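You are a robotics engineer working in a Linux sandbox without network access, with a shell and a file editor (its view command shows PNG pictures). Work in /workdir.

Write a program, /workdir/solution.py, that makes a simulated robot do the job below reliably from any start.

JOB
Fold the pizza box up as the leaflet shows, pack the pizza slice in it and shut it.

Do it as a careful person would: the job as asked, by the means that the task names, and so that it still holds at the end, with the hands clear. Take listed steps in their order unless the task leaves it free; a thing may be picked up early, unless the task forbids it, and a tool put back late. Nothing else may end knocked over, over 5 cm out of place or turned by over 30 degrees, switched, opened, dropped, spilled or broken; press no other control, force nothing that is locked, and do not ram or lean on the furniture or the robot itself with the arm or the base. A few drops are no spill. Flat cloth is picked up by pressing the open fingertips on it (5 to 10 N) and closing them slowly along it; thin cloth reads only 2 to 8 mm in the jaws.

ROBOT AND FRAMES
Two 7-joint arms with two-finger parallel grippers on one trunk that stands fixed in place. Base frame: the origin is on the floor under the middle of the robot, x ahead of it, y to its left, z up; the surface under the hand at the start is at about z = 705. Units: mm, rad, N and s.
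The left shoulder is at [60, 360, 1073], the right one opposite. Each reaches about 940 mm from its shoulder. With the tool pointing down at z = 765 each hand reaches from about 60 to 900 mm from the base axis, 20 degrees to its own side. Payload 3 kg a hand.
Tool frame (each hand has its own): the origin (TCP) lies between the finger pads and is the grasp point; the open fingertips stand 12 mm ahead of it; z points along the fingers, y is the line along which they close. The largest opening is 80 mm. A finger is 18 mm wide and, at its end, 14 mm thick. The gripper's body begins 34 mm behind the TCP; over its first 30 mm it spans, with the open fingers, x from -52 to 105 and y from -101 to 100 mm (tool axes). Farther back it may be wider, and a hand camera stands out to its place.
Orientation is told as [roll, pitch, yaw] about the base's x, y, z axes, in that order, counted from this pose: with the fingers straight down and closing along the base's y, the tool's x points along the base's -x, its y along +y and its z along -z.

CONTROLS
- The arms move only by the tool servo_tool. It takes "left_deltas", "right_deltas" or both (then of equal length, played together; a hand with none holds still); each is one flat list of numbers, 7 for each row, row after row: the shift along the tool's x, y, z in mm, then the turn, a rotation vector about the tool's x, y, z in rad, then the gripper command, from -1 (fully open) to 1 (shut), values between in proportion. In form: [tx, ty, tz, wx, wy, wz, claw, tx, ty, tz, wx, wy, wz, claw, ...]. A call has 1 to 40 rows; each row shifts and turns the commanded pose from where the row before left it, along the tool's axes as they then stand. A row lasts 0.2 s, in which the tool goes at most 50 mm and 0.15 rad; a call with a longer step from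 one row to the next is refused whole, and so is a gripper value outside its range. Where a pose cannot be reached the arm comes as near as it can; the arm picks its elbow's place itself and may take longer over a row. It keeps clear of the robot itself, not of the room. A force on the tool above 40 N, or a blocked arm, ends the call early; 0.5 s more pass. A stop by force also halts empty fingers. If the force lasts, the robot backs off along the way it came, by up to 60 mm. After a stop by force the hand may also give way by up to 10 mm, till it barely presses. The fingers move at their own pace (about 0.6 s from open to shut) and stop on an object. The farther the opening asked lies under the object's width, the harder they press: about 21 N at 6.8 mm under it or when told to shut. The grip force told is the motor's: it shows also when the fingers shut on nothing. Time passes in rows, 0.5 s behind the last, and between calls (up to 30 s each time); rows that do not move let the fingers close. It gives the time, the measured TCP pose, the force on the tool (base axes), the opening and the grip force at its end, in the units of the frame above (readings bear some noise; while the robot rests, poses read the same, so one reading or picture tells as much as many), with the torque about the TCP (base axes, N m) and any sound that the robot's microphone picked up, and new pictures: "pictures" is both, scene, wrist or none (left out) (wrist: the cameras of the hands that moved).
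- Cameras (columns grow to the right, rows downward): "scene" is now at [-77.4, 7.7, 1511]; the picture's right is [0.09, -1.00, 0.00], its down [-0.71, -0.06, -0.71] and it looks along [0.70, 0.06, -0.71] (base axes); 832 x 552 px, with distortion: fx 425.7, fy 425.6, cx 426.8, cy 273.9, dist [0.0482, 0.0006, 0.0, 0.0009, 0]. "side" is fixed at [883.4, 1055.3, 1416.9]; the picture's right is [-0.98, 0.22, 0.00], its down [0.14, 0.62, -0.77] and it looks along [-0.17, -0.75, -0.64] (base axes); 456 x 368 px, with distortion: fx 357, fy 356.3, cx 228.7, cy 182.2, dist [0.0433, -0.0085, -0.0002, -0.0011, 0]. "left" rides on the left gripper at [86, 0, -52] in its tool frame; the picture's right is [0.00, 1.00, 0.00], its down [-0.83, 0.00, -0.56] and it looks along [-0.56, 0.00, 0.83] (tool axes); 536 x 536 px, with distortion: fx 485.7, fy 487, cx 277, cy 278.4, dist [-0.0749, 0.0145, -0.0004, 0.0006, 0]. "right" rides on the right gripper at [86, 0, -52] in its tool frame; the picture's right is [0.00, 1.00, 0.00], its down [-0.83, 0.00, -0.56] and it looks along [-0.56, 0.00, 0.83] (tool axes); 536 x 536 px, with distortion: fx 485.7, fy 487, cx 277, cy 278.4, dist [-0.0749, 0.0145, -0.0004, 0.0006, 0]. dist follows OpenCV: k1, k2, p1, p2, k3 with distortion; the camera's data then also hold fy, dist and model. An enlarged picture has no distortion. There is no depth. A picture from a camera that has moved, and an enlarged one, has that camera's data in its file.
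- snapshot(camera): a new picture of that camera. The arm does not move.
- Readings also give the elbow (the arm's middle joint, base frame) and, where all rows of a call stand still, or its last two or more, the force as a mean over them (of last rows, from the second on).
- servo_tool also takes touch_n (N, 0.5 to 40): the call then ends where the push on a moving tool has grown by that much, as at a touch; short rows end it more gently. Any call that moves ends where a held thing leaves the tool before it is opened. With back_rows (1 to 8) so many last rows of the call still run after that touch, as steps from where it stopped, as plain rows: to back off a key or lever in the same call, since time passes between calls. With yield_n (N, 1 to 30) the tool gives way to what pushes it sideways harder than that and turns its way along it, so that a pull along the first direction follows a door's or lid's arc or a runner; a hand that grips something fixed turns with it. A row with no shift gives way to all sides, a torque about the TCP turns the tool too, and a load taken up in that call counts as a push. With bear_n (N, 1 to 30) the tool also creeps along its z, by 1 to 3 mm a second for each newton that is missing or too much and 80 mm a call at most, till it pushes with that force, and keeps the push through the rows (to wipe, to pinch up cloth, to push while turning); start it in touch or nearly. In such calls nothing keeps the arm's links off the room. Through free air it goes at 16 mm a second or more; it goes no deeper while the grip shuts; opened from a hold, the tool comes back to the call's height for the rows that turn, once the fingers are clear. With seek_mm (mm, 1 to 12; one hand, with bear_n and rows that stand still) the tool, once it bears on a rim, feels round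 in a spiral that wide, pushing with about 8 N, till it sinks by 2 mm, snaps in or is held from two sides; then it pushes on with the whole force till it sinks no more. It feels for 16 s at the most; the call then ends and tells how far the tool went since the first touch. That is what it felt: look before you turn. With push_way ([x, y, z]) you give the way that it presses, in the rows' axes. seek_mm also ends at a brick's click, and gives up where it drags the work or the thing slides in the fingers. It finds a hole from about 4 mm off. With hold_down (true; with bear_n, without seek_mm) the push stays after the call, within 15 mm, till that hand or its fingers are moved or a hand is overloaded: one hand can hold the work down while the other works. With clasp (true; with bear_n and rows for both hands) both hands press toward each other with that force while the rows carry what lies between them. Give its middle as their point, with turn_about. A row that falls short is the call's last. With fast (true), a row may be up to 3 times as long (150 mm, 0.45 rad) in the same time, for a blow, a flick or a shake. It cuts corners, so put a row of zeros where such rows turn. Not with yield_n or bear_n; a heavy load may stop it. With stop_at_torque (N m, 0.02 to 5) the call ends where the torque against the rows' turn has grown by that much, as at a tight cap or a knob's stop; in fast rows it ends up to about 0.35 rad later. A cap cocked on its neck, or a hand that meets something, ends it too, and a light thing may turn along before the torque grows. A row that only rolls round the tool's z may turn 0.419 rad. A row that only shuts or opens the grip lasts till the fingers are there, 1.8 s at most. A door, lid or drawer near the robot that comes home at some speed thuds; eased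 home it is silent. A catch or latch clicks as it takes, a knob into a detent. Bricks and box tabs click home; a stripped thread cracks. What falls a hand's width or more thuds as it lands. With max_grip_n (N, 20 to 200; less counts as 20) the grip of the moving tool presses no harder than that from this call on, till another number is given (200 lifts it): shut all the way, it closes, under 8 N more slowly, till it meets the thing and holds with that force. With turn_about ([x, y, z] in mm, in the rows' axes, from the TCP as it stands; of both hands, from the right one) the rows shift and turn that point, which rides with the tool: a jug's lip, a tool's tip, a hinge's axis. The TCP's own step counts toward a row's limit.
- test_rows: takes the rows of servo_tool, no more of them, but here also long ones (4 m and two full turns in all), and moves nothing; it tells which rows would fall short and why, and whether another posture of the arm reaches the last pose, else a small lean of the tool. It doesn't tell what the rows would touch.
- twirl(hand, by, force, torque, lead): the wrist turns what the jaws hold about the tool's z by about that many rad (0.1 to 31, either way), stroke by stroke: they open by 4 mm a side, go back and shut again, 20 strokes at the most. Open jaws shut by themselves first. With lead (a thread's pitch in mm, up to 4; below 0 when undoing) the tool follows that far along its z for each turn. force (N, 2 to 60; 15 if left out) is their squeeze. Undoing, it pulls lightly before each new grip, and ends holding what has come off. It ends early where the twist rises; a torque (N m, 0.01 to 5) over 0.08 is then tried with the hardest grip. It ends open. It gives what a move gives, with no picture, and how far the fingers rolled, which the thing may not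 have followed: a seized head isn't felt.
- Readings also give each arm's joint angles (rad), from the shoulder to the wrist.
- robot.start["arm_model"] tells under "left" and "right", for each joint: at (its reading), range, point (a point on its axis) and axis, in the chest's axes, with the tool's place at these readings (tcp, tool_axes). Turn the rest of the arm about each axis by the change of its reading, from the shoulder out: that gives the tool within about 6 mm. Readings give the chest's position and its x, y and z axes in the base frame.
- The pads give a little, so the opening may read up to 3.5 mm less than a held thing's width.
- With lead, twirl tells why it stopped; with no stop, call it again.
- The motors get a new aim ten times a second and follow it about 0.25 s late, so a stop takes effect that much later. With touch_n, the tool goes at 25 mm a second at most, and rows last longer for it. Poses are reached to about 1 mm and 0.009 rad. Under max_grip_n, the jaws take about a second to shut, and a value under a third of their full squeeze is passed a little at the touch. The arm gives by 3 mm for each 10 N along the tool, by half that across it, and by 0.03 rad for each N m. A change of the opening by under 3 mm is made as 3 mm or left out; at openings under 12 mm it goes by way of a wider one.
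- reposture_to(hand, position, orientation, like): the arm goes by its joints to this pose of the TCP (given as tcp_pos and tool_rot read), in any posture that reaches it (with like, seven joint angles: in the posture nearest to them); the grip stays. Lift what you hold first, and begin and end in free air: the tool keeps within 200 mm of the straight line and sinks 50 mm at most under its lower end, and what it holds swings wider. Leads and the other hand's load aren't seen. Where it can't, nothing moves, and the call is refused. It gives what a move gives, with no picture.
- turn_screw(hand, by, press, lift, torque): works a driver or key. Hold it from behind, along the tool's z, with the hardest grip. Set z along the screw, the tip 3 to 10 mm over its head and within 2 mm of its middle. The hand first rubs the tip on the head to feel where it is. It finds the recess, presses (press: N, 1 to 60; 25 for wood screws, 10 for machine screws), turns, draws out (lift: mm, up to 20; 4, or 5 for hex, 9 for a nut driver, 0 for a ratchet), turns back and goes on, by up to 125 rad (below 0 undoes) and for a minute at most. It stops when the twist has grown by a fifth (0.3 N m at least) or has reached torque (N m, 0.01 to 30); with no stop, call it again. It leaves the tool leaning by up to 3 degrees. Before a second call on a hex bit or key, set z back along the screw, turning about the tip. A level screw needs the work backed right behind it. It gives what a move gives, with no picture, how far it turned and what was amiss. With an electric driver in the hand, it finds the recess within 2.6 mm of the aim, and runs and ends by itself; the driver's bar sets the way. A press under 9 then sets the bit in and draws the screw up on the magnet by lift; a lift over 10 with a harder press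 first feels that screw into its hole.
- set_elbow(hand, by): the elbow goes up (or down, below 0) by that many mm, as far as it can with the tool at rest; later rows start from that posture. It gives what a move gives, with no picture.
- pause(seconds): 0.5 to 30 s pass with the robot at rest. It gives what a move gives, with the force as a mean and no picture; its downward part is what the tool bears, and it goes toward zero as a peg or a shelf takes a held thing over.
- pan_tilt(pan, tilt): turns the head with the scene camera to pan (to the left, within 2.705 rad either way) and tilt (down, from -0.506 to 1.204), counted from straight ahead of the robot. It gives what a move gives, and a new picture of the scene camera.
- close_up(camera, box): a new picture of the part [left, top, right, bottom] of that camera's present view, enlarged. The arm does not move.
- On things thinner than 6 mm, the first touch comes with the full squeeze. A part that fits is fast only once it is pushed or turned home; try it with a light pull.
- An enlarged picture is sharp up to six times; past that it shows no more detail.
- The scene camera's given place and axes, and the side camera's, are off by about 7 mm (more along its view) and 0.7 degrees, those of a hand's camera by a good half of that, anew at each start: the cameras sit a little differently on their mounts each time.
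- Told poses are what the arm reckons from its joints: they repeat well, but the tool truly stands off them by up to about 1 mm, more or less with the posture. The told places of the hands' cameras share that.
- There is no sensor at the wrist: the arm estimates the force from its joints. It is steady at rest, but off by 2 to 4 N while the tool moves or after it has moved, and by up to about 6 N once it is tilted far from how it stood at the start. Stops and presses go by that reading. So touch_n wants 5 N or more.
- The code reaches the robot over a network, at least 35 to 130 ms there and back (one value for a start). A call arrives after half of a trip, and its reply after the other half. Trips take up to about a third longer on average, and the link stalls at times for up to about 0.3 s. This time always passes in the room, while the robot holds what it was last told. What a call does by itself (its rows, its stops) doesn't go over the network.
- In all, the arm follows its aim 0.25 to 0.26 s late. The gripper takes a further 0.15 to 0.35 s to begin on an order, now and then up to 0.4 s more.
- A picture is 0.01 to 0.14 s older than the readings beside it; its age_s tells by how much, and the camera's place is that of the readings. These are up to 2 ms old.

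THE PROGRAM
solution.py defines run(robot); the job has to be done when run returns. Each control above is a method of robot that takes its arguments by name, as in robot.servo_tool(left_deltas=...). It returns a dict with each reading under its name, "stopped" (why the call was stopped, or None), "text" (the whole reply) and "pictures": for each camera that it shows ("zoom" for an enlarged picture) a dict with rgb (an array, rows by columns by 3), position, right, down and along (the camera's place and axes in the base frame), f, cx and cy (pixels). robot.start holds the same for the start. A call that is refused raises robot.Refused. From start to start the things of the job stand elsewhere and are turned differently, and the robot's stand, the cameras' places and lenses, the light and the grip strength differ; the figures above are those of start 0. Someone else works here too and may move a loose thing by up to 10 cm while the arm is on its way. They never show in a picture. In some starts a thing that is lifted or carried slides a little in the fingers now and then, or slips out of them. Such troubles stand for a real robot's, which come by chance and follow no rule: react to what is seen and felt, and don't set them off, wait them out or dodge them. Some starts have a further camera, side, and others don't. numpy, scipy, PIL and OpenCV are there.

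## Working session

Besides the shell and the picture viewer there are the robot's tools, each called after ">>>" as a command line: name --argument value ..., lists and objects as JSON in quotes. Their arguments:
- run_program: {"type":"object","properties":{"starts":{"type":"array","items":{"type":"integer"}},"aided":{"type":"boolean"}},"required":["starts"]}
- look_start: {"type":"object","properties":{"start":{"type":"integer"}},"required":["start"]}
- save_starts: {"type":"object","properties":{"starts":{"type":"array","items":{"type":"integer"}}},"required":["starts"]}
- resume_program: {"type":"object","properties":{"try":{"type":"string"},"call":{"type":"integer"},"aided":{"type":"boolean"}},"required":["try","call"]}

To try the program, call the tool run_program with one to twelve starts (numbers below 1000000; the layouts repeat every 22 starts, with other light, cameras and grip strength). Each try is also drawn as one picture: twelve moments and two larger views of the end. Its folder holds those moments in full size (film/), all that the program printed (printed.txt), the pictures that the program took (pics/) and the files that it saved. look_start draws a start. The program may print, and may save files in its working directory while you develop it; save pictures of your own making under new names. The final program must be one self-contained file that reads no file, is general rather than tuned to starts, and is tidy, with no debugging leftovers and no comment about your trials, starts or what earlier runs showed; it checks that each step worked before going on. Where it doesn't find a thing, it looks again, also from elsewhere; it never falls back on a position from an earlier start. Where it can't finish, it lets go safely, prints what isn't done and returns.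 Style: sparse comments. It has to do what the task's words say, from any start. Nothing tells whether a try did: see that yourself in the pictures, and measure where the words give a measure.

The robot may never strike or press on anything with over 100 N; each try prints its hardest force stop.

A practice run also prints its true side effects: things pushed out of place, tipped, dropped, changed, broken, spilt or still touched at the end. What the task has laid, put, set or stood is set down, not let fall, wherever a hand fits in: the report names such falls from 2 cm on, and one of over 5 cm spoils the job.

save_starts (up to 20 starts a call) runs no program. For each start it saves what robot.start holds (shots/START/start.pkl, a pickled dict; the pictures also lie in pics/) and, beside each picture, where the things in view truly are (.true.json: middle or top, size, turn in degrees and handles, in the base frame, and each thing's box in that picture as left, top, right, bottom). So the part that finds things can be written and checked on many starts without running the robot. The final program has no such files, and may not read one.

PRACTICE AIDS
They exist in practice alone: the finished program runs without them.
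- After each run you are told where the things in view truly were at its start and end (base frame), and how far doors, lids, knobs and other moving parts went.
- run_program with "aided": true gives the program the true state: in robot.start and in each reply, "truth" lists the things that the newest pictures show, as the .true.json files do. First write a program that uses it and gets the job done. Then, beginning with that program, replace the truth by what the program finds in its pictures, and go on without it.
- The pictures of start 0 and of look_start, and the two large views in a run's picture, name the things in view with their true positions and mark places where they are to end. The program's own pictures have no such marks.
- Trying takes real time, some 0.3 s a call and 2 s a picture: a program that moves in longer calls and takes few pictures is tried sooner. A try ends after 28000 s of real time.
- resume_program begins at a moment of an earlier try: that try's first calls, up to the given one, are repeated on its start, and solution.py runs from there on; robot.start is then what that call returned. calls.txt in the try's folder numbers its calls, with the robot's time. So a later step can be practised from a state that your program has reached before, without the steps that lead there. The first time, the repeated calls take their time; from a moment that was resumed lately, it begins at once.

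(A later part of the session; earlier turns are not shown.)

```bash
cd /workdir; cat src/a_model.py; cat src/b_vision.py; cat src/x.py; ls runs | tail -30
```

```text
"""Fold the pizza box as the leaflet shows, pack the slice in it and shut it.

Box frame: origin under the middle of the bottom, u across the box (away from the robot),
v toward the lid, z up from the table. Lengths in mm, angles in degrees.
"""
from typing import NamedTuple

import cv2
import numpy as np
from scipy.ndimage import map_coordinates
from scipy.optimize import least_squares
from scipy.spatial.transform import Rotation

TABLE = 705.0
HANDS = ('left', 'right')
OTHER = {'left': 'right', 'right': 'left'}
SHOULDER = {'left': np.array([60.0, 360.0]), 'right': np.array([60.0, -360.0])}
DOWN = np.diag([-1.0, 1.0, -1.0])
U, V, Z = np.eye(3)
PLATE_RADIUS, PLATE_FLOOR = 85, 5
SLICE_TOP, SAUCE_OFFSET, SAUCE_AREA = 30, 5.5, 2060


class Trouble(Exception):
    """A step did not come out as it should."""


def vec(*x):
    return np.array(x, float)


def sin(a):
    return np.sin(np.radians(a))


def cos(a):
    return np.cos(np.radians(a))


def turn(*w):
    return Rotation.from_rotvec(w, degrees=True).as_matrix()


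def ori(yaw, lean_u=0, lean_v=0):
    """Fingers down and turned by yaw, then the wrist leaned toward +u and +v."""
    return turn(-lean_v, lean_u, 0) @ turn(0, 0, yaw) @ DOWN


def frame(pose):
    """Axes and origin of a thing that lies on the table at (x, y, yaw)."""
    return turn(0, 0, pose[2]), vec(pose[0], pose[1], TABLE)


# ---------------------------------------------------------------- the blank

def both_halves(half):
    return half + [(-u, v) for u, v in half[::-1]]


def blank_panels():
    """name: (parent, point on the crease, way from the crease to the free edge, outline)"""
    panels = {
        'base': (None, None, None, both_halves([(76.5, -74.1), (76.5, 74.1)])),
        'front': ('base', (0, -74.1), (0, -1), both_halves([(76.5, -133), (76.5, -74.1)])),
        'top': ('front', (0, -133), (0, -1), both_halves([(73.7, -140), (73.7, -133)])),
        'inner': ('top', (0, -140), (0, -1), both_halves(
            [(22.5, -197.5), (24.5, -200), (54, -200), (56, -197.5), (70, -197.5), (73.7, -140)])),
        'back': ('base', (0, 74.1), (0, 1), both_halves([(76.5, 74.1), (76.5, 133)])),
        'lid': ('back', (0, 133), (0, 1), both_halves([(72, 133), (72, 271)])),
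        'flap': ('lid', (0, 271), (0, 1), both_halves([(67, 271), (56, 320.5)]))}
    side = [(76.5, -70.7), (135.8, -70.7), (135.8, 70.7), (76.5, 70.7)]
    ear = [(79, 70.7), (134, 70.7), (134, 111), (124.5, 130.3), (79, 130.3)]
    wing = [(72, 138.5), (80, 140), (90.5, 145.5), (101, 156.5), (112, 173.5), (122.5, 193), (122.5, 244),
            (72, 264)]
    for name, k in (('near', -1), ('far', 1)):
        panels[name] = ('base', (k * 76.5, 0), (k, 0), [(k * u, v) for u, v in side])
        panels[name + '_wing'] = ('lid', (k * 72, 202), (k, 0), [(k * u, v) for u, v in wing])
        for end, j in (('_front', -1), ('_back', 1)):
            panels[name + end] = (name, (k * 106, j * 70.7), (0, j), [(k * u, j * v) for u, v in ear])
    return panels


PANELS = blank_panels()


def placed(name, folds):
    """Rotation and shift that take a panel from the flat blank to its folded place."""
    parent, hinge, way, _ = PANELS[name]
    if parent is None:
        return np.eye(3), np.zeros(3)
    R, t = placed(parent, folds)
    hinge = vec(*hinge, 1.5)
    Q = turn(*np.cross(vec(*way, 0), Z) * folds.get(name, 0))
    return R @ Q, t + R @ (hinge - Q @ hinge)


def family(names):
    """These panels and all that hang on them."""
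    children = [name for name, panel in PANELS.items() if panel[0] in names]
    return set(names) | (family(children) if children else set())

# ---------------------------------------------------------------- seeing

class View:
    """A wrist picture without distortion; mount is the camera's offset from its told place."""

    def __init__(self, picture, hand, mount=np.zeros(6)):
        f, fy = picture['f'], picture.get('fy', picture['f'])
        self.K = np.array([[f, 0, picture['cx']], [0, fy, picture['cy']], [0, 0, 1.0]])
        self.rgb = cv2.undistort(np.ascontiguousarray(picture['rgb']), self.K,
                                 np.array(picture.get('dist', np.zeros(5)), float)).astype(np.float32)
        self.axes = np.array([picture[k] for k in ('right', 'down', 'along')], float).T
        self.place = np.array(picture['position'], float)
        self.hand, self.mount = hand, mount
        self.odd = None
        rows, cols = self.rgb.shape[:2]
        self.free = np.zeros((rows, cols), np.uint8)
        self.free[6:-6, 6:-6] = 1
        self.free[int(0.77 * rows):, :int(0.21 * cols)] = 0
        self.free[int(0.77 * rows):, int(0.82 * cols):] = 0

    def learn(self, pose, folds, share=80):
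        """Rate how far each pixel's hue is from the card's at the same brightness.

        The card is taken to be the yellowest share, in percent, of what lies in its silhouette at pose."""
        rgb = cv2.GaussianBlur(self.rgb, (0, 0), 0.8)
        light = np.log(rgb + 8)
        shade, hue = light[..., 1], -np.diff(light)
        burnt = np.clip((rgb[..., 0] - 240) / 12, 0, 1)  # where red is clipped, only green over blue tells
        rank = hue[..., 1] * (1 - burnt) - 1.5 * hue[..., 0]
        inside = cv2.erode(silhouette(self, pose, faces(self, pose, folds)), np.ones((7, 7))) * self.free > 0
        if inside.sum() < 500:
            inside = self.free > 0
        levels, card = np.percentile(shade[inside], (8, 25, 50, 75, 92, 98), method='nearest'), []
        for level in levels:
            band = inside & (np.abs(shade - level) < 0.03)
            card.append(np.median(hue[band][rank[band] >= np.percentile(rank[band], 100 - share)], 0))
        levels = [levels[0] - 0.6, *levels, levels[-1] + 0.6]
        card = np.array([card[0] + (0.06, 0.04), *card, card[-1] - (0.2, 0.1)])
        red, yellow = (hue[..., i] - np.interp(shade, levels, card[:, i]) for i in (0, 1))
        self.odd = np.maximum(red, 0) + np.maximum(-0.6 * yellow, 1.5 * burnt * yellow)

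    def eye(self):
        return self.place + self.axes @ self.mount[:3]

    def project(self, points):
        d = (points - self.eye()) @ (self.axes @ turn(*self.mount[3:])) @ self.K.T
        return d[..., :2] / np.maximum(d[..., 2:], 1)

    def hide(self, points):
        ahead = points[(points - self.place) @ self.axes[:, 2] > 60]
        if len(ahead):
            cv2.fillConvexPoly(self.free, cv2.convexHull(self.polygon(ahead)), 0)

    def polygon(self, points):
        return np.int32(np.clip(self.project(points), -5e3, 5e3).round())

    def sees(self, px):
        return sample(self.free, px, 0) > 0

    def plan(self, height, cell):
        """The picture laid on a level plane, rows along x; also which cells it shows, and their places."""
        gaze = self.axes[:, 2]
        middle = self.eye() + gaze * (TABLE + height - self.eye()[2]) / gaze[2]
        steps = np.arange(-300, 300, cell)
        grid = np.stack(np.meshgrid(steps, steps, [0], indexing='ij'), -1)[:, :, 0] + middle
        px = self.project(grid).astype(np.float32)
        return cv2.remap(self.rgb, px[..., 0], px[..., 1], cv2.INTER_LINEAR), self.sees(px), grid[..., :2]


def sample(image, px, order=1):
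    return map_coordinates(image, [px[..., 1], px[..., 0]], order=order, mode='nearest')


def on_table(pose, points):
    B, o = frame(pose)
    return points @ B.T + o


def faces(view, pose, folds):
    """name: (corners of the face that is turned to the camera, the way through the card from it)"""
    B, o = frame(pose)
    found = {}
    for name, (_, _, _, corners) in PANELS.items():
        R, t = placed(name, folds)
        inner = (B.T @ (view.eye() - o) - t) @ R[:, 2] > 1.5
        found[name] = vec(*[(*c, 3 * inner) for c in corners]) @ R.T + t, R[:, 2] * (1 - 2 * inner)
    return found


def silhouette(view, pose, panels, depths=(0,)):
    mask = np.zeros_like(view.free)
    for corners, through in panels.values():
        for depth in depths:
            cv2.fillPoly(mask, [view.polygon(on_table(pose, corners + depth * through))], 1)
    return mask


def outline(view, pose, folds, only=PANELS):
    """Points of the box's silhouette in the box frame, each with a way along and out of its edge."""
    panels, found = faces(view, pose, folds), []
    for corners, through in (panels[name] for name in only):
        for a, b in zip(corners, np.roll(corners, -1, 0)):
            length = np.linalg.norm(b - a)
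            along = (b - a) / length
            out = np.cross(along, through)
            out *= np.sign(out @ (a - corners.mean(0)))
            cut = 2 * through * (out[2] > 0.8)  # the cut edge of a standing panel shows too
            found += [(a + cut + along * s, along, out) for s in np.arange(3.5, length - 3, 5)]
    edge, mask = np.array(found), silhouette(view, pose, panels)
    px, normal = edge_pixels(view, pose, edge)
    return edge[sample(mask, px + 4 * normal, 0) + sample(mask, px + 8 * normal, 0) == 0]


def edge_pixels(view, pose, edge):
    px, along, out = (view.project(on_table(pose, edge[:, 0] + d)) for d in (0, edge[:, 1], edge[:, 2]))
    normal = (along - px)[:, ::-1] * (1, -1)
    normal /= np.linalg.norm(normal, axis=1)[:, None] + 1e-9
    return px, normal * np.sign(((out - px) * normal).sum(1))[:, None]


def trust(edge):
    """Standing panels count for less: they are in shade, and their angles are less sure."""
    return 0.25 + 0.75 * np.cross(edge[:, 1], edge[:, 2])[:, 2] ** 2


def borne_out(view, px, normal):
    """Whether there is card inside these points of an edge and something else outside."""
    inside, outside = (sample(view.odd, px + s * normal) for s in (-4, 4))
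    return (inside < 0.12) & (outside > inside + 0.04)


def agreement(view, pose, folds, only=PANELS):
    """The share of the visible silhouette that the picture bears out."""
    edge = outline(view, pose, folds, only)
    px, normal = edge_pixels(view, pose, edge)
    weight = trust(edge) * view.sees(px)
    return weight @ borne_out(view, px, normal) / max(weight.sum(), 12)


def matches(view, pose, edge, reach):
    px, normal = edge_pixels(view, pose, edge)
    s = np.arange(-reach - 2, reach + 2.1, 0.5)
    line = sample(view.odd, px[:, None] + s[:, None] * normal[:, None])
    inside, s = line[:, :-8], s[4:-4]
    rise = (line[:, 7:-1] - line[:, 1:-7]) * (inside < 0.25)
    best = (np.minimum(rise, 0.3) + 0.05 * rise - 0.03 * (s / reach) ** 2).argmax(1)
    weight = np.clip(rise, 0, None) ** 2 * (np.abs(s - s[best][:, None]) < 1.6)
    hit = px + normal * ((weight @ s) / (weight.sum(1) + 1e-9))[:, None]
    good = view.sees(px) & (rise[np.arange(len(px)), best] > 0.04)
    return edge[good, 0], hit[good], normal[good], trust(edge[good])


def fit(views, pose, folds, only=PANELS, mounts=None, near=False):
    """Refine the box's pose on its silhouette; with mounts, the cameras' offsets as well."""
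    x = np.r_[pose, np.concatenate([mounts[h] for h in HANDS]) if mounts else []]

    def adopt(x):
        if mounts:
            mounts.update(zip(HANDS, x[3:].reshape(2, 6)))
            for view in views:
                view.mount = mounts[view.hand]

    def misfit(x):
        adopt(x)
        gaps = np.concatenate([((view.project(on_table(x, p)) - hit) * n).sum(1)
                               for view, (p, hit, n, _) in zip(views, pairs)])
        weights = np.concatenate([pair[3] for pair in pairs])
        gaps = np.sign(gaps) * np.sqrt(weights * np.log1p((gaps / soft) ** 2)) * soft
        prior = x[3:] / np.tile([2, 2, 2, 0.25, 0.25, 0.25], 2) if mounts else []
        return np.r_[gaps, (x[:3] - pose) * (0.4 if near else 0.02), prior]

    for view in views:
        view.learn(pose, folds)
    for reach, soft in ((14, 4), (9, 2), (5, 1), (3, 0.7))[2 * near:]:
        pairs = [matches(view, x, outline(view, x, folds, only), reach) for view in views]
        x = least_squares(misfit, x, x_scale='jac', max_nfev=15).x
        adopt(x)
    return x[:3], min(agreement(view, x, folds, only) for view in views)


def search(view, pose, folds, only=PANELS, span=130, twist=35):
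    """The best of the poses within span and twist of a guess, refined."""
    steps = np.arange(-span, span + 1, 6.0)
    shifts = np.stack(np.meshgrid(steps, steps, [0.0]), -1).reshape(-1, 1, 3)
    view.learn(pose, folds, 10)
    odd = cv2.GaussianBlur(np.minimum(view.odd, 0.4), (0, 0), 2.5)
    tops = []
    for yaw in pose[2] + np.arange(-twist, twist + 1, 2.5):
        guess = vec(pose[0], pose[1], yaw)
        edge = outline(view, guess, folds, only)[::2]
        a, b = (view.project(on_table(guess, edge[:, 0] + s * edge[:, 2]) + shifts) for s in (-5, 5))
        inside, outside = sample(odd, a, 0), sample(odd, b, 0)
        score = (np.clip(outside - inside, -0.08, 0.15) * (inside < 0.15) * view.sees(a)).sum(1)
        tops.append((score.max(), guess + shifts[score.argmax(), 0]))
    tops.sort(key=lambda top: -top[0])
    return max((fit([view], guess, folds, only) for _, guess in tops[:2]), key=lambda found: found[1])


def read_angle(view, pose, folds, name, angles):
    """The one of these angles of a panel with which the silhouette takes in most card and least else."""
    card = np.clip(0.06 - view.odd, -0.06, 0.04) * view.free
    masks = (silhouette(view, pose, faces(view, pose, {**folds, name: angle}), (0, 2)) for angle in angles)
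    return angles[np.argmax([(card * mask).sum() for mask in masks])]


def find_slice(view, floor):
    """Middle and heading (tip to crust) of the red-topped wedge that lies at the height floor."""
    rgb, seen, grid = view.plan(floor + SLICE_TOP, 1.0)
    redness = np.log(rgb + 8) @ (1, -2, 1) * seen
    found, misfit = None, 0.38 * SAUCE_AREA
    for least in (0.42, 0.28, 0.18):  # an overexposed picture shows less red
        sauce = cv2.morphologyEx(np.uint8(redness > least), cv2.MORPH_CLOSE, np.ones((3, 3)))
        for contour in cv2.findContours(sauce, cv2.RETR_EXTERNAL, cv2.CHAIN_APPROX_SIMPLE)[0]:
            area, hull = cv2.contourArea(contour), cv2.convexHull(contour)
            if abs(area - SAUCE_AREA) > misfit or area < 0.8 * cv2.contourArea(hull):
                continue
            cells = grid[cv2.fillConvexPoly(np.zeros_like(sauce), hull, 1) > 0]
            middle = cells.mean(0)
            spread, ways = np.linalg.eigh(np.cov(cells.T))
            skew = (((cells - middle) @ ways[:, 1]) ** 3).mean() / spread[1] ** 1.5
            way = ways[:, 1] * -np.sign(skew)
            if 7 < spread[0] ** 0.5 < 12 and 17 < spread[1] ** 0.5 < 25 and abs(skew) > 0.3:
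                found = vec(*middle - SAUCE_OFFSET * way, np.degrees(np.arctan2(way[1], way[0])))
                misfit = abs(area - SAUCE_AREA)
    return found


def find_plate(view, near):
    """Middle of the pale disc at or beside a point."""
    rgb, seen, grid = view.plan(16, 2.0)
    red = np.where(seen, np.clip(np.log(rgb + 8) @ (1, -1, 0), 0.05, 0.35), 0.2)
    radius = 2 * np.hypot(*np.mgrid[-48:49, -48:49])
    outside, inside = (np.abs(radius - r) < 4 for r in (PLATE_RADIUS + 5, PLATE_RADIUS - 5))
    rim = cv2.filter2D(red, -1, outside / outside.sum() - inside / inside.sum())
    rim[np.linalg.norm(grid - near[:2], axis=-1) > 200] = 0
    return grid.reshape(-1, 2)[rim.argmax()] if rim.max() > 0.12 else None


def find_table_edge(view, plate):
    """The x of the last strong line across the picture on the near side of the plate."""
    rgb, seen, grid = view.plan(0, 2.0)
    rows = (seen.sum(1) > 60) & (grid[:, 0, 0] < plate[0] - PLATE_RADIUS - 20)
    if rows.sum() < 20:
        return None
    shade = np.nanmedian(np.where(seen[..., None], np.log(rgb + 8), np.nan)[rows], 1)
    rise = np.abs(shade[4:] - shade[:-4]).sum(1)
    strong = np.flatnonzero(rise > max(0.8, 0.6 * rise.max()))
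    return grid[rows, 0, 0][strong[-1]] + 1 if len(strong) else None

def run(robot):
    import pickle
    job = Job(robot)
    job.pose=MIDDLE
    job.plate=vec(650,-130)
    job.swing('left',job.aim['left']._replace(place=vec(450,480,1000)))
    piece=job.seek_slice(); out=[]
    def rd(): r=job.now; return f"{r['right_finger_gap']}/{r['right_gripper_force']}"+('!' if r['stopped'] else '')
    def snap(): return robot.snapshot(camera='right')
    for k in range(24):
        T={t['name']:t for t in snap()['truth']}['pizza slice']; piece=vec(*T['centre'][:2],T['yaw']+90)
        grip = job.at(vec(8, 0, 33.5), ori(0), TCP, piece)
        n,g0=((2,40),(3,40),(3,50),(4,60))[k%4]
        job.swing('right', grip.but(up=45,gap=60), 70)
        job.move('right', grip.but(up=2,step=20), max_grip_n=200)
        job.move('right', grip.but(up=2,gap=g0)); job.pause(0.5); t=job.now['t']
        job.move('right', *[grip.but(gap=30.8)]*n, grip.but(gap=32.5), may_slip=True); a=f"[{job.now['t']-t:.1f}] {rd()}"
        P=[snap()['pictures']['right']['rgb'][400:] for _ in range(5)]
        job.pause(0.5); b=rd(); job.pause(0.5)
        out.append((f'{n}{g0//10} {a} {b} {rd()}',job.gap('right'),np.array(P))); pickle.dump(out,open('film.pkl','wb'))
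        job.move('right', job.aim['right'].but(gap=SLICE_WIDTH + 12),may_slip=True)
        job.move('right', job.aim['right'].but(up=45))
051_start83
052_start142
052_start61
053_start10
053_start117
053_start13
053_start31
053_start44
053_start5
053_start56
053_start61
053_start7
053_start8
054_start5
054_start7
055_start5
055_start7
056_start5
056_start7
057_start13
057_start5
057_start7
058_start13
059_start61
059_start7
060_start13
060_start5
060_start7
061_start61
061_start7
```

```bash
cd /workdir; ls runs/060_start5; tail -40 runs/060_start5/solution.py; cat runs/060_start5/printed.txt | head -80
```

```text
calls.txt
film
film.png
grip.txt
pics
printed.txt
solution.py
    steps = job.steps()
    for i, (name, step) in enumerate(steps):
        if not attempt(job, step):
            try:
                job.free_hands()
            except (Trouble, robot.Refused) as trouble:
                print(f'  {trouble}')
            print('Not done:', '; '.join(name for name, _ in steps[i:]))
            return
    print('The box is folded, packed and shut.')

M={5: ([631.5, -78.1], [2.27069345, 1.04835652, 1.45296561, -0.25171687, -0.29034912, 0.17017519]), 7: ([663.5, -186.8], [-2.19827748, 1.44014683, 0.35536906, -0.46876992, 0.24468591, -0.77184406]), 13: ([587.4, -284.7], [3.17788834, 1.28729477, 2.0027369, -0.00512196, 0.5790929, -0.08475844]), 61: ([769.2, -111.9], [0.5003942, 1.42467033, 1.50827391, -0.18267059, -0.42501146, 0.72871861]), 117: ([666.3, -189.4], [1.20237356, 1.00520563, 0.50089677, -0.19224862, -0.09665758, 0.18582597]), 56: ([569.4, -73.1], [-0.53034142, -2.30253211, -4.13291735, 0.2511354, -0.00398269, -0.36028214])}
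def run(robot):
    job = Job(robot)
    job.pose=MIDDLE
    job.plate=vec(650,-130)
    job.swing('left',job.aim['left']._replace(place=vec(450,480,1000)))
    job.seek_slice()
    s=min(M,key=lambda s:np.linalg.norm(job.plate-M[s][0])); job.mounts['right']=vec(*M[s][1]); home=vec(*job.seek_slice())
    f=open('grip.txt','w'); print(s,file=f); o=[]
    call=job.play
    def play(*a,**k):
        t=job.now['t']; call(*a,**k); r=job.now
        if r['right_finger_gap']<40: o.append(f"{r['right_finger_gap']}/{r['right_gripper_force']}"+('!' if r['stopped'] else '')+(f"[{r['t']-t:.1f}]" if r['right_tcp_pos'][2]<741 else ''))
    job.play=play; gf=job.grip_force
    def grip_force(): x=gf(); o.append(f'<{x:.1f}>'); return x
    job.grip_force=grip_force
    def off():
        T={t['name']:t for t in robot.snapshot(camera='right')['truth']}['pizza slice']; o.append(f"({T['centre'][0]-job.now['right_tcp_pos'][0]:.0f},{T['centre'][2]-job.now['right_tcp_pos'][2]:.0f},t{T['tilt']})")
    for k in range(10):
        o.clear()
        try:
            grip,facing=job.take_slice(); off()
            place=job.at(vec(8,0,34),ori(0),TCP,home+(0,0,(k%3-1)*8))
            job.carry(grip.but(up=20,step=7),grip.but(up=80,step=15),grip._replace(place=grip.place+(-60,150,80),step=20)); job.pause(2); off()
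            job.carry(place.but(up=80,step=20)); off()
            job.set_down(place)
        except Trouble as e:
            o.append(str(e)); job.free_hands()
        print(*o,file=f,flush=True)
```

```bash
cd /workdir; for s in 5 13 7; do cat runs/060_start$s/grip.txt | cut -c1-330; done; grep -v '^$' runs/060_start5/printed.txt | tail; sed -n '/def take_slice/,/def shut/p' src_053/d_job.py
```

```text
5
36.0/0.0[1.1] 33.6/2.1[1.7] <2.0> (-10,-12,t0) 33.6/1.6 33.6/1.4 33.6/2.0 (-10,-12,t0) 33.6/1.6 (-9,-12,t0) 33.6/2.0 33.6/2.1[1.2]
35.6/0.4[1.3] 33.2/0.1[1.6] <0.5> 36.2/0.0[1.1] 33.4/0.9[1.3] <0.6> 36.4/0.1[1.1] 33.6/1.0[1.3] <0.7> 35.6/0.0[1.2] 33.0/2.6![1.1] <1.9> (-13,-13,t0) 32.8/1.9 33.0/2.1 33.0/1.8 (-13,-12,t0) 33.0/1.5 (-14,-13,t0) 33.0/1.2 32.8/1.6[1.2]
35.8/0.0[1.0] 33.2/1.1[1.2] <1.3> (-9,-12,t0) 33.2/0.8 33.2/1.6 33.2/1.2 (-8,-12,t0) 33.2/1.6 (-9,-12,t0) 33.2/1.4 33.2/1.2[1.1]
36.0/0.1[1.2] 33.2/0.5[1.2] <0.6> 36.0/0.1[1.0] 33.4/1.4[1.2] <1.0> (-9,-12,t0) 33.4/0.8 33.4/1.0 33.2/0.1 <0.0> the slice has slipped out of the jaws 33.2/0.1
33.2/0.1 35.8/0.0[1.2] 33.2/1.1[1.2] <1.6> (-12,-10,t2) 33.2/1.5 33.2/1.5 33.2/1.1 (-9,-11,t8) 33.2/0.7 (-10,-11,t8) 33.2/1.3 33.2/1.0[1.2]
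36.0/0.3[1.2] 33.2/0.7[1.2] <1.0> 36.2/0.1[1.2] 33.2/0.8[1.2] <0.8> 36.2/0.0[1.2] 33.6/0.5[1.2] <1.3> (-12,-13,t0) 33.6/1.1 33.2/0.1 <0.1> the slice has slipped out of the jaws 33.2/0.1
33.2/0.1 35.6/0.1[1.2] 32.8/1.0[1.2] <0.9> 35.8/0.0[1.1] 33.2/1.0[1.3] <1.1> (-11,-11,t0) 33.2/1.3 33.2/1.2 33.2/0.4 <0.7> (-8,-16,t9) 33.2/0.4 <0.7> (-8,-16,t10) 33.2/1.1 33.2/0.8[1.1]
36.0/0.0[1.2] 33.2/1.3[1.3] <1.6> (-10,-11,t0) 33.4/1.4 33.4/1.9 33.2/1.0 (-9,-14,t0) 33.2/0.9 (-10,-14,t0) 33.2/0.7 33.2/1.1[1.2]
36.0/0.2[1.0] 33.2/1.0[1.3] <0.9> 36.2/0.0[1.2] 33.6/1.0[1.3] <0.9> 36.4/0.0[1.2] 33.6/1.4![1.3] <1.5> (-14,-13,t0) 33.6/1.2 33.6/0.9 33.6/0.4 <0.9> (-8,-20,t15) 33.6/0.9 (-8,-20,t16) 33.6/1.0 33.6/0.9[1.3]
35.6/0.1[1.2] 32.8/0.0[1.2] <0.6> 35.8/0.0[1.1] 33.0/0.4[1.3] <0.8> 35.8/0.1[1.2] 33.2/0.6[1.3] <1.1> (-11,-13,t0) 32.8/0.0 <0.1> the slice has slipped out of the jaws 32.8/0.1
13
36.0/0.2[1.2] 33.3/1.3[1.4] <1.3> (-7,-12,t0) 33.3/1.6 33.3/1.7 33.3/1.1 (-8,-12,t0) 33.3/1.3 (-8,-12,t0) 33.3/1.5 33.3/1.0[1.2]
36.0/0.0[1.3] 33.4/1.2[1.3] <1.5> (-7,-13,t0) 33.3/1.5 33.3/1.2 33.3/1.7 (-8,-12,t0) 33.3/1.6 (-7,-12,t0) 33.3/1.3 33.3/1.4[1.2]
36.0/0.1[1.6] 31.3/3.9[1.3] <1.2> (-8,-14,t0) 33.8/0.1 <0.1> the slice has slipped out of the jaws 33.8/0.1
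33.8/0.0 36.0/0.1[1.2] 33.1/0.7[1.4] <0.8> 36.1/0.0[1.3] 33.3/0.7[1.3] <0.8> 36.3/0.1[1.2] 33.5/0.6[1.4] <0.8> 36.5/0.1[1.1] 33.8/1.5![1.3] <1.3> (-11,-12,t0) 33.8/1.1 33.7/0.7 33.8/1.4 (-11,-11,t1) 33.8/1.3 (-11,-12,t0) 33.8/1.2 33.8/1.1[1.3]
35.8/0.1[1.1] 33.0/0.5[1.4] <0.9> 35.9/0.1[1.2] 33.1/0.9[1.3] <0.8> 36.1/0.3[1.3] 33.3/1.2[1.4] <1.2> (-9,-12,t0) 33.5/1.3 33.3/0.5 <0.9> 33.3/0.8 (-8,-13,t3) 33.3/0.4 <0.8> (-7,-14,t3) 33.3/0.4 <0.8> 33.3/0.8[1.4]
36.0/0.1[1.3] 33.1/0.6[1.3] <0.4> 36.1/0.0[1.0] 33.3/0.7[1.4] <0.7> 36.3/0.0[1.2] 33.5/1.1[1.3] <0.8> 36.5/0.1[1.3] 33.7/0.7![1.2] <0.9> 35.8/0.1[1.3] 33.1/1.8![1.3] <2.1> (-11,-12,t0) 33.1/1.8 33.1/1.5 33.1/1.6 (-11,-12,t1) 33.1/1.7 (-10,-12,t0) 33.1/1.9 33.1/1.9[1.2]
36.0/0.1[1.1] 33.1/0.6[1.4] <0.6> 36.1/0.0[1.0] 33.3/1.1[1.4] <0.9> 36.3/0.1[1.3] 33.5/1.2[1.4] <1.0> 35.6/0.4[1.0] 33.0/2.2![1.3] <1.6> (-10,-13,t0) 32.9/1.9 33.0/1.5 33.0/1.8 (-10,-13,t0) 33.0/1.5 (-11,-13,t0) 33.0/1.5 33.0/1.8[1.2]
35.9/0.1[1.8] 33.1/1.2[1.3] <0.9> 36.1/0.0[1.3] 33.3/0.8[1.4] <0.9> 36.3/0.0[1.3] 33.5/1.3[1.3] <1.0> 35.5/0.0[1.0] 33.0/2.2![1.3] <1.8> (-11,-13,t0) 33.0/1.6 33.0/2.2 33.0/1.9 (-11,-12,t0) 33.0/1.7 (-10,-13,t0) 33.0/1.8 33.0/1.5[1.3]
36.0/0.0[1.2] 33.1/1.0[1.4] <1.1> (-6,-11,t0) 33.1/1.1 33.1/1.4 33.3/1.4 (-6,-12,t0) 33.3/1.5 (-6,-13,t1) 33.3/1.4 33.1/1.0[1.2]
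36.0/0.0[1.1] 33.1/0.8[1.4] <0.9> 36.1/0.0[1.2] 33.4/0.9[1.3] <0.9> 36.5/0.1[1.2] 33.7/0.9[1.3] <1.1> (-8,-12,t0) 33.7/1.6 33.7/1.4 33.7/0.9 (-4,-96,t5) 33.5/0.0 <0.1> the slice has slipped out of the jaws 33.5/0.1
7
35.9/0.1[1.0] 33.7/1.3![1.4] <1.7> (-8,-12,t0) 33.7/1.6 33.7/1.7 33.7/1.7 (-8,-12,t0) 33.7/1.9 (-8,-13,t0) 33.7/2.0 33.7/0.8[1.3]
35.5/0.0[1.2] 33.7/1.7![1.4] <1.6> (-6,-12,t0) 33.3/1.9 33.3/1.9 33.3/1.9 (-7,-13,t0) 33.3/1.6 (-7,-13,t0) 33.3/0.9 33.3/1.4[1.2]
35.9/0.1[1.3] 33.7/1.5![1.3] <1.6> (-9,-12,t0) 33.7/1.6 33.7/1.6 33.7/1.4 (-10,-13,t0) 33.7/1.7 (-9,-13,t0) 33.7/1.5 33.7/1.6[1.2]
35.5/0.1[1.2] 33.3/1.4![1.4] <1.5> (-7,-12,t0) 33.3/2.0 33.3/1.1 33.3/1.3 (-7,-11,t0) 33.3/1.0 (-8,-12,t0) 33.3/1.5 33.3/1.1[1.2]
35.9/0.1[1.0] 33.7/1.7![1.2] <1.6> (-8,-11,t0) 33.7/1.8 33.7/1.7 33.7/1.1 (-7,-13,t0) 33.7/1.1 (-6,-12,t0) 33.7/0.6 <1.1> 33.7/0.8[1.2]
35.9/0.1[1.2] 33.7/1.4![1.2] <1.5> (-8,-12,t0) 33.7/2.1 33.7/1.3 33.7/1.1 (-8,-12,t0) 33.7/1.6 (-7,-13,t0) 33.7/1.1 33.7/1.8[1.2]
35.9/0.7[1.3] 29.2/11.2![1.3] <0.6> 36.3/0.0[1.2] 34.0/2.0![1.4] <1.4> (-9,-13,t0) 33.7/1.1 33.7/1.6 33.7/1.2 (-10,-12,t0) 33.7/1.4 (-10,-12,t0) 33.7/1.2 33.7/1.7[1.2]
35.9/0.1[1.2] 33.7/1.6![1.4] <1.8> (-9,-13,t0) 33.3/1.4 33.3/1.4 33.3/1.4 (-9,-12,t0) 33.3/1.5 (-8,-12,t0) 33.3/1.2 33.7/1.6[1.3]
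35.5/0.0[1.1] 33.3/1.7![1.3] <1.5> (-9,-12,t0) 33.3/1.4 33.3/1.4 33.3/2.0 (-8,-12,t0) 33.3/2.0 (-8,-12,t0) 33.3/1.4 33.3/1.3[1.2]
35.9/0.0[1.0] 33.7/1.2![1.3] <1.3> (-9,-12,t0) 33.7/1.2 33.7/1.1 33.7/1.3 (-8,-11,t0) 33.7/1.4 (-8,-12,t0) 33.7/1.9 33.7/1.0[1.2]
    def take_slice(self):
        """Close softly on the slice, once it has been seen to lie still under the hand."""
        piece = self.seek_slice()
        for _ in range(4):
            floor, facing = self.slice_floor(piece), 0 if cos(piece[2]) > -0.2 else 180
            grip = self.at(vec(8, 0, floor + 28.5), ori(facing), TCP, piece, gap=SLICE_WIDTH + 16)
            self.swing('right', grip.but(up=70), 100)
            seen = find_slice(self.view('right'), floor)
            if seen is not None and close(seen, piece, 3, 3):
                break
            piece = self.seek_slice() if seen is None else seen
        else:
            raise Trouble('the slice does not lie still')
        self.move('right', grip.but(step=20), max_grip_n=20)
        self.move('right', grip.but(gap=SLICE_WIDTH + 7))
        self.move('right', grip.but(gap=SLICE_WIDTH - 4.5), may_slip=True)
        if not self.holds_slice():
            raise Trouble('the jaws closed beside the slice')
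        return grip.but(gap=None), facing

    def holds_slice(self):
        """The grip force flickers on a soft thing, so it is read more than once."""
        for _ in range(3):
            self.pause(0.6)
            if self.now['right_gripper_force'] > 0.8:
                return True
        return False

    def carry(self, *way):
        for aim in way:
            for _ in range(5):
                self.move('right', aim, may_slip=True)
                if not self.now['stopped']:
                    break
                if not self.holds_slice():
                    raise Trouble('the slice has slipped out of the jaws')

    def set_down(self, place):
        self.carry(place.but(up=10, step=15), place.but(step=4))
        self.move('right', place.but(gap=SLICE_WIDTH + 11), may_slip=True)
        self.move('right', *[place.but(gap=SLICE_WIDTH + 11)] * 2, place.but(up=90, step=20))

    def pack(self):
        self.holding = None
        self.swivel['right'] = 30
        self.go(*FROM_BEHIND)
        if self.packed():
            return
        grip, facing = self.take_slice()
        place = self.at(vec(8 * cos(facing), 3, 32), ori(facing), TCP)
        try:
            self.carry(grip.but(up=20, step=7), grip.but(up=80, step=15), place.but(up=82, step=20))
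            self.watch()
        except Trouble:
            if self.holds_slice():
                self.carry(self.aim['right'].at_least(115), grip.but(up=80, step=20))
                self.set_down(grip)
            raise
        self.set_down(place)
        if not self.packed():
            raise Trouble('the slice is not in the box')

    def shut(self):
```

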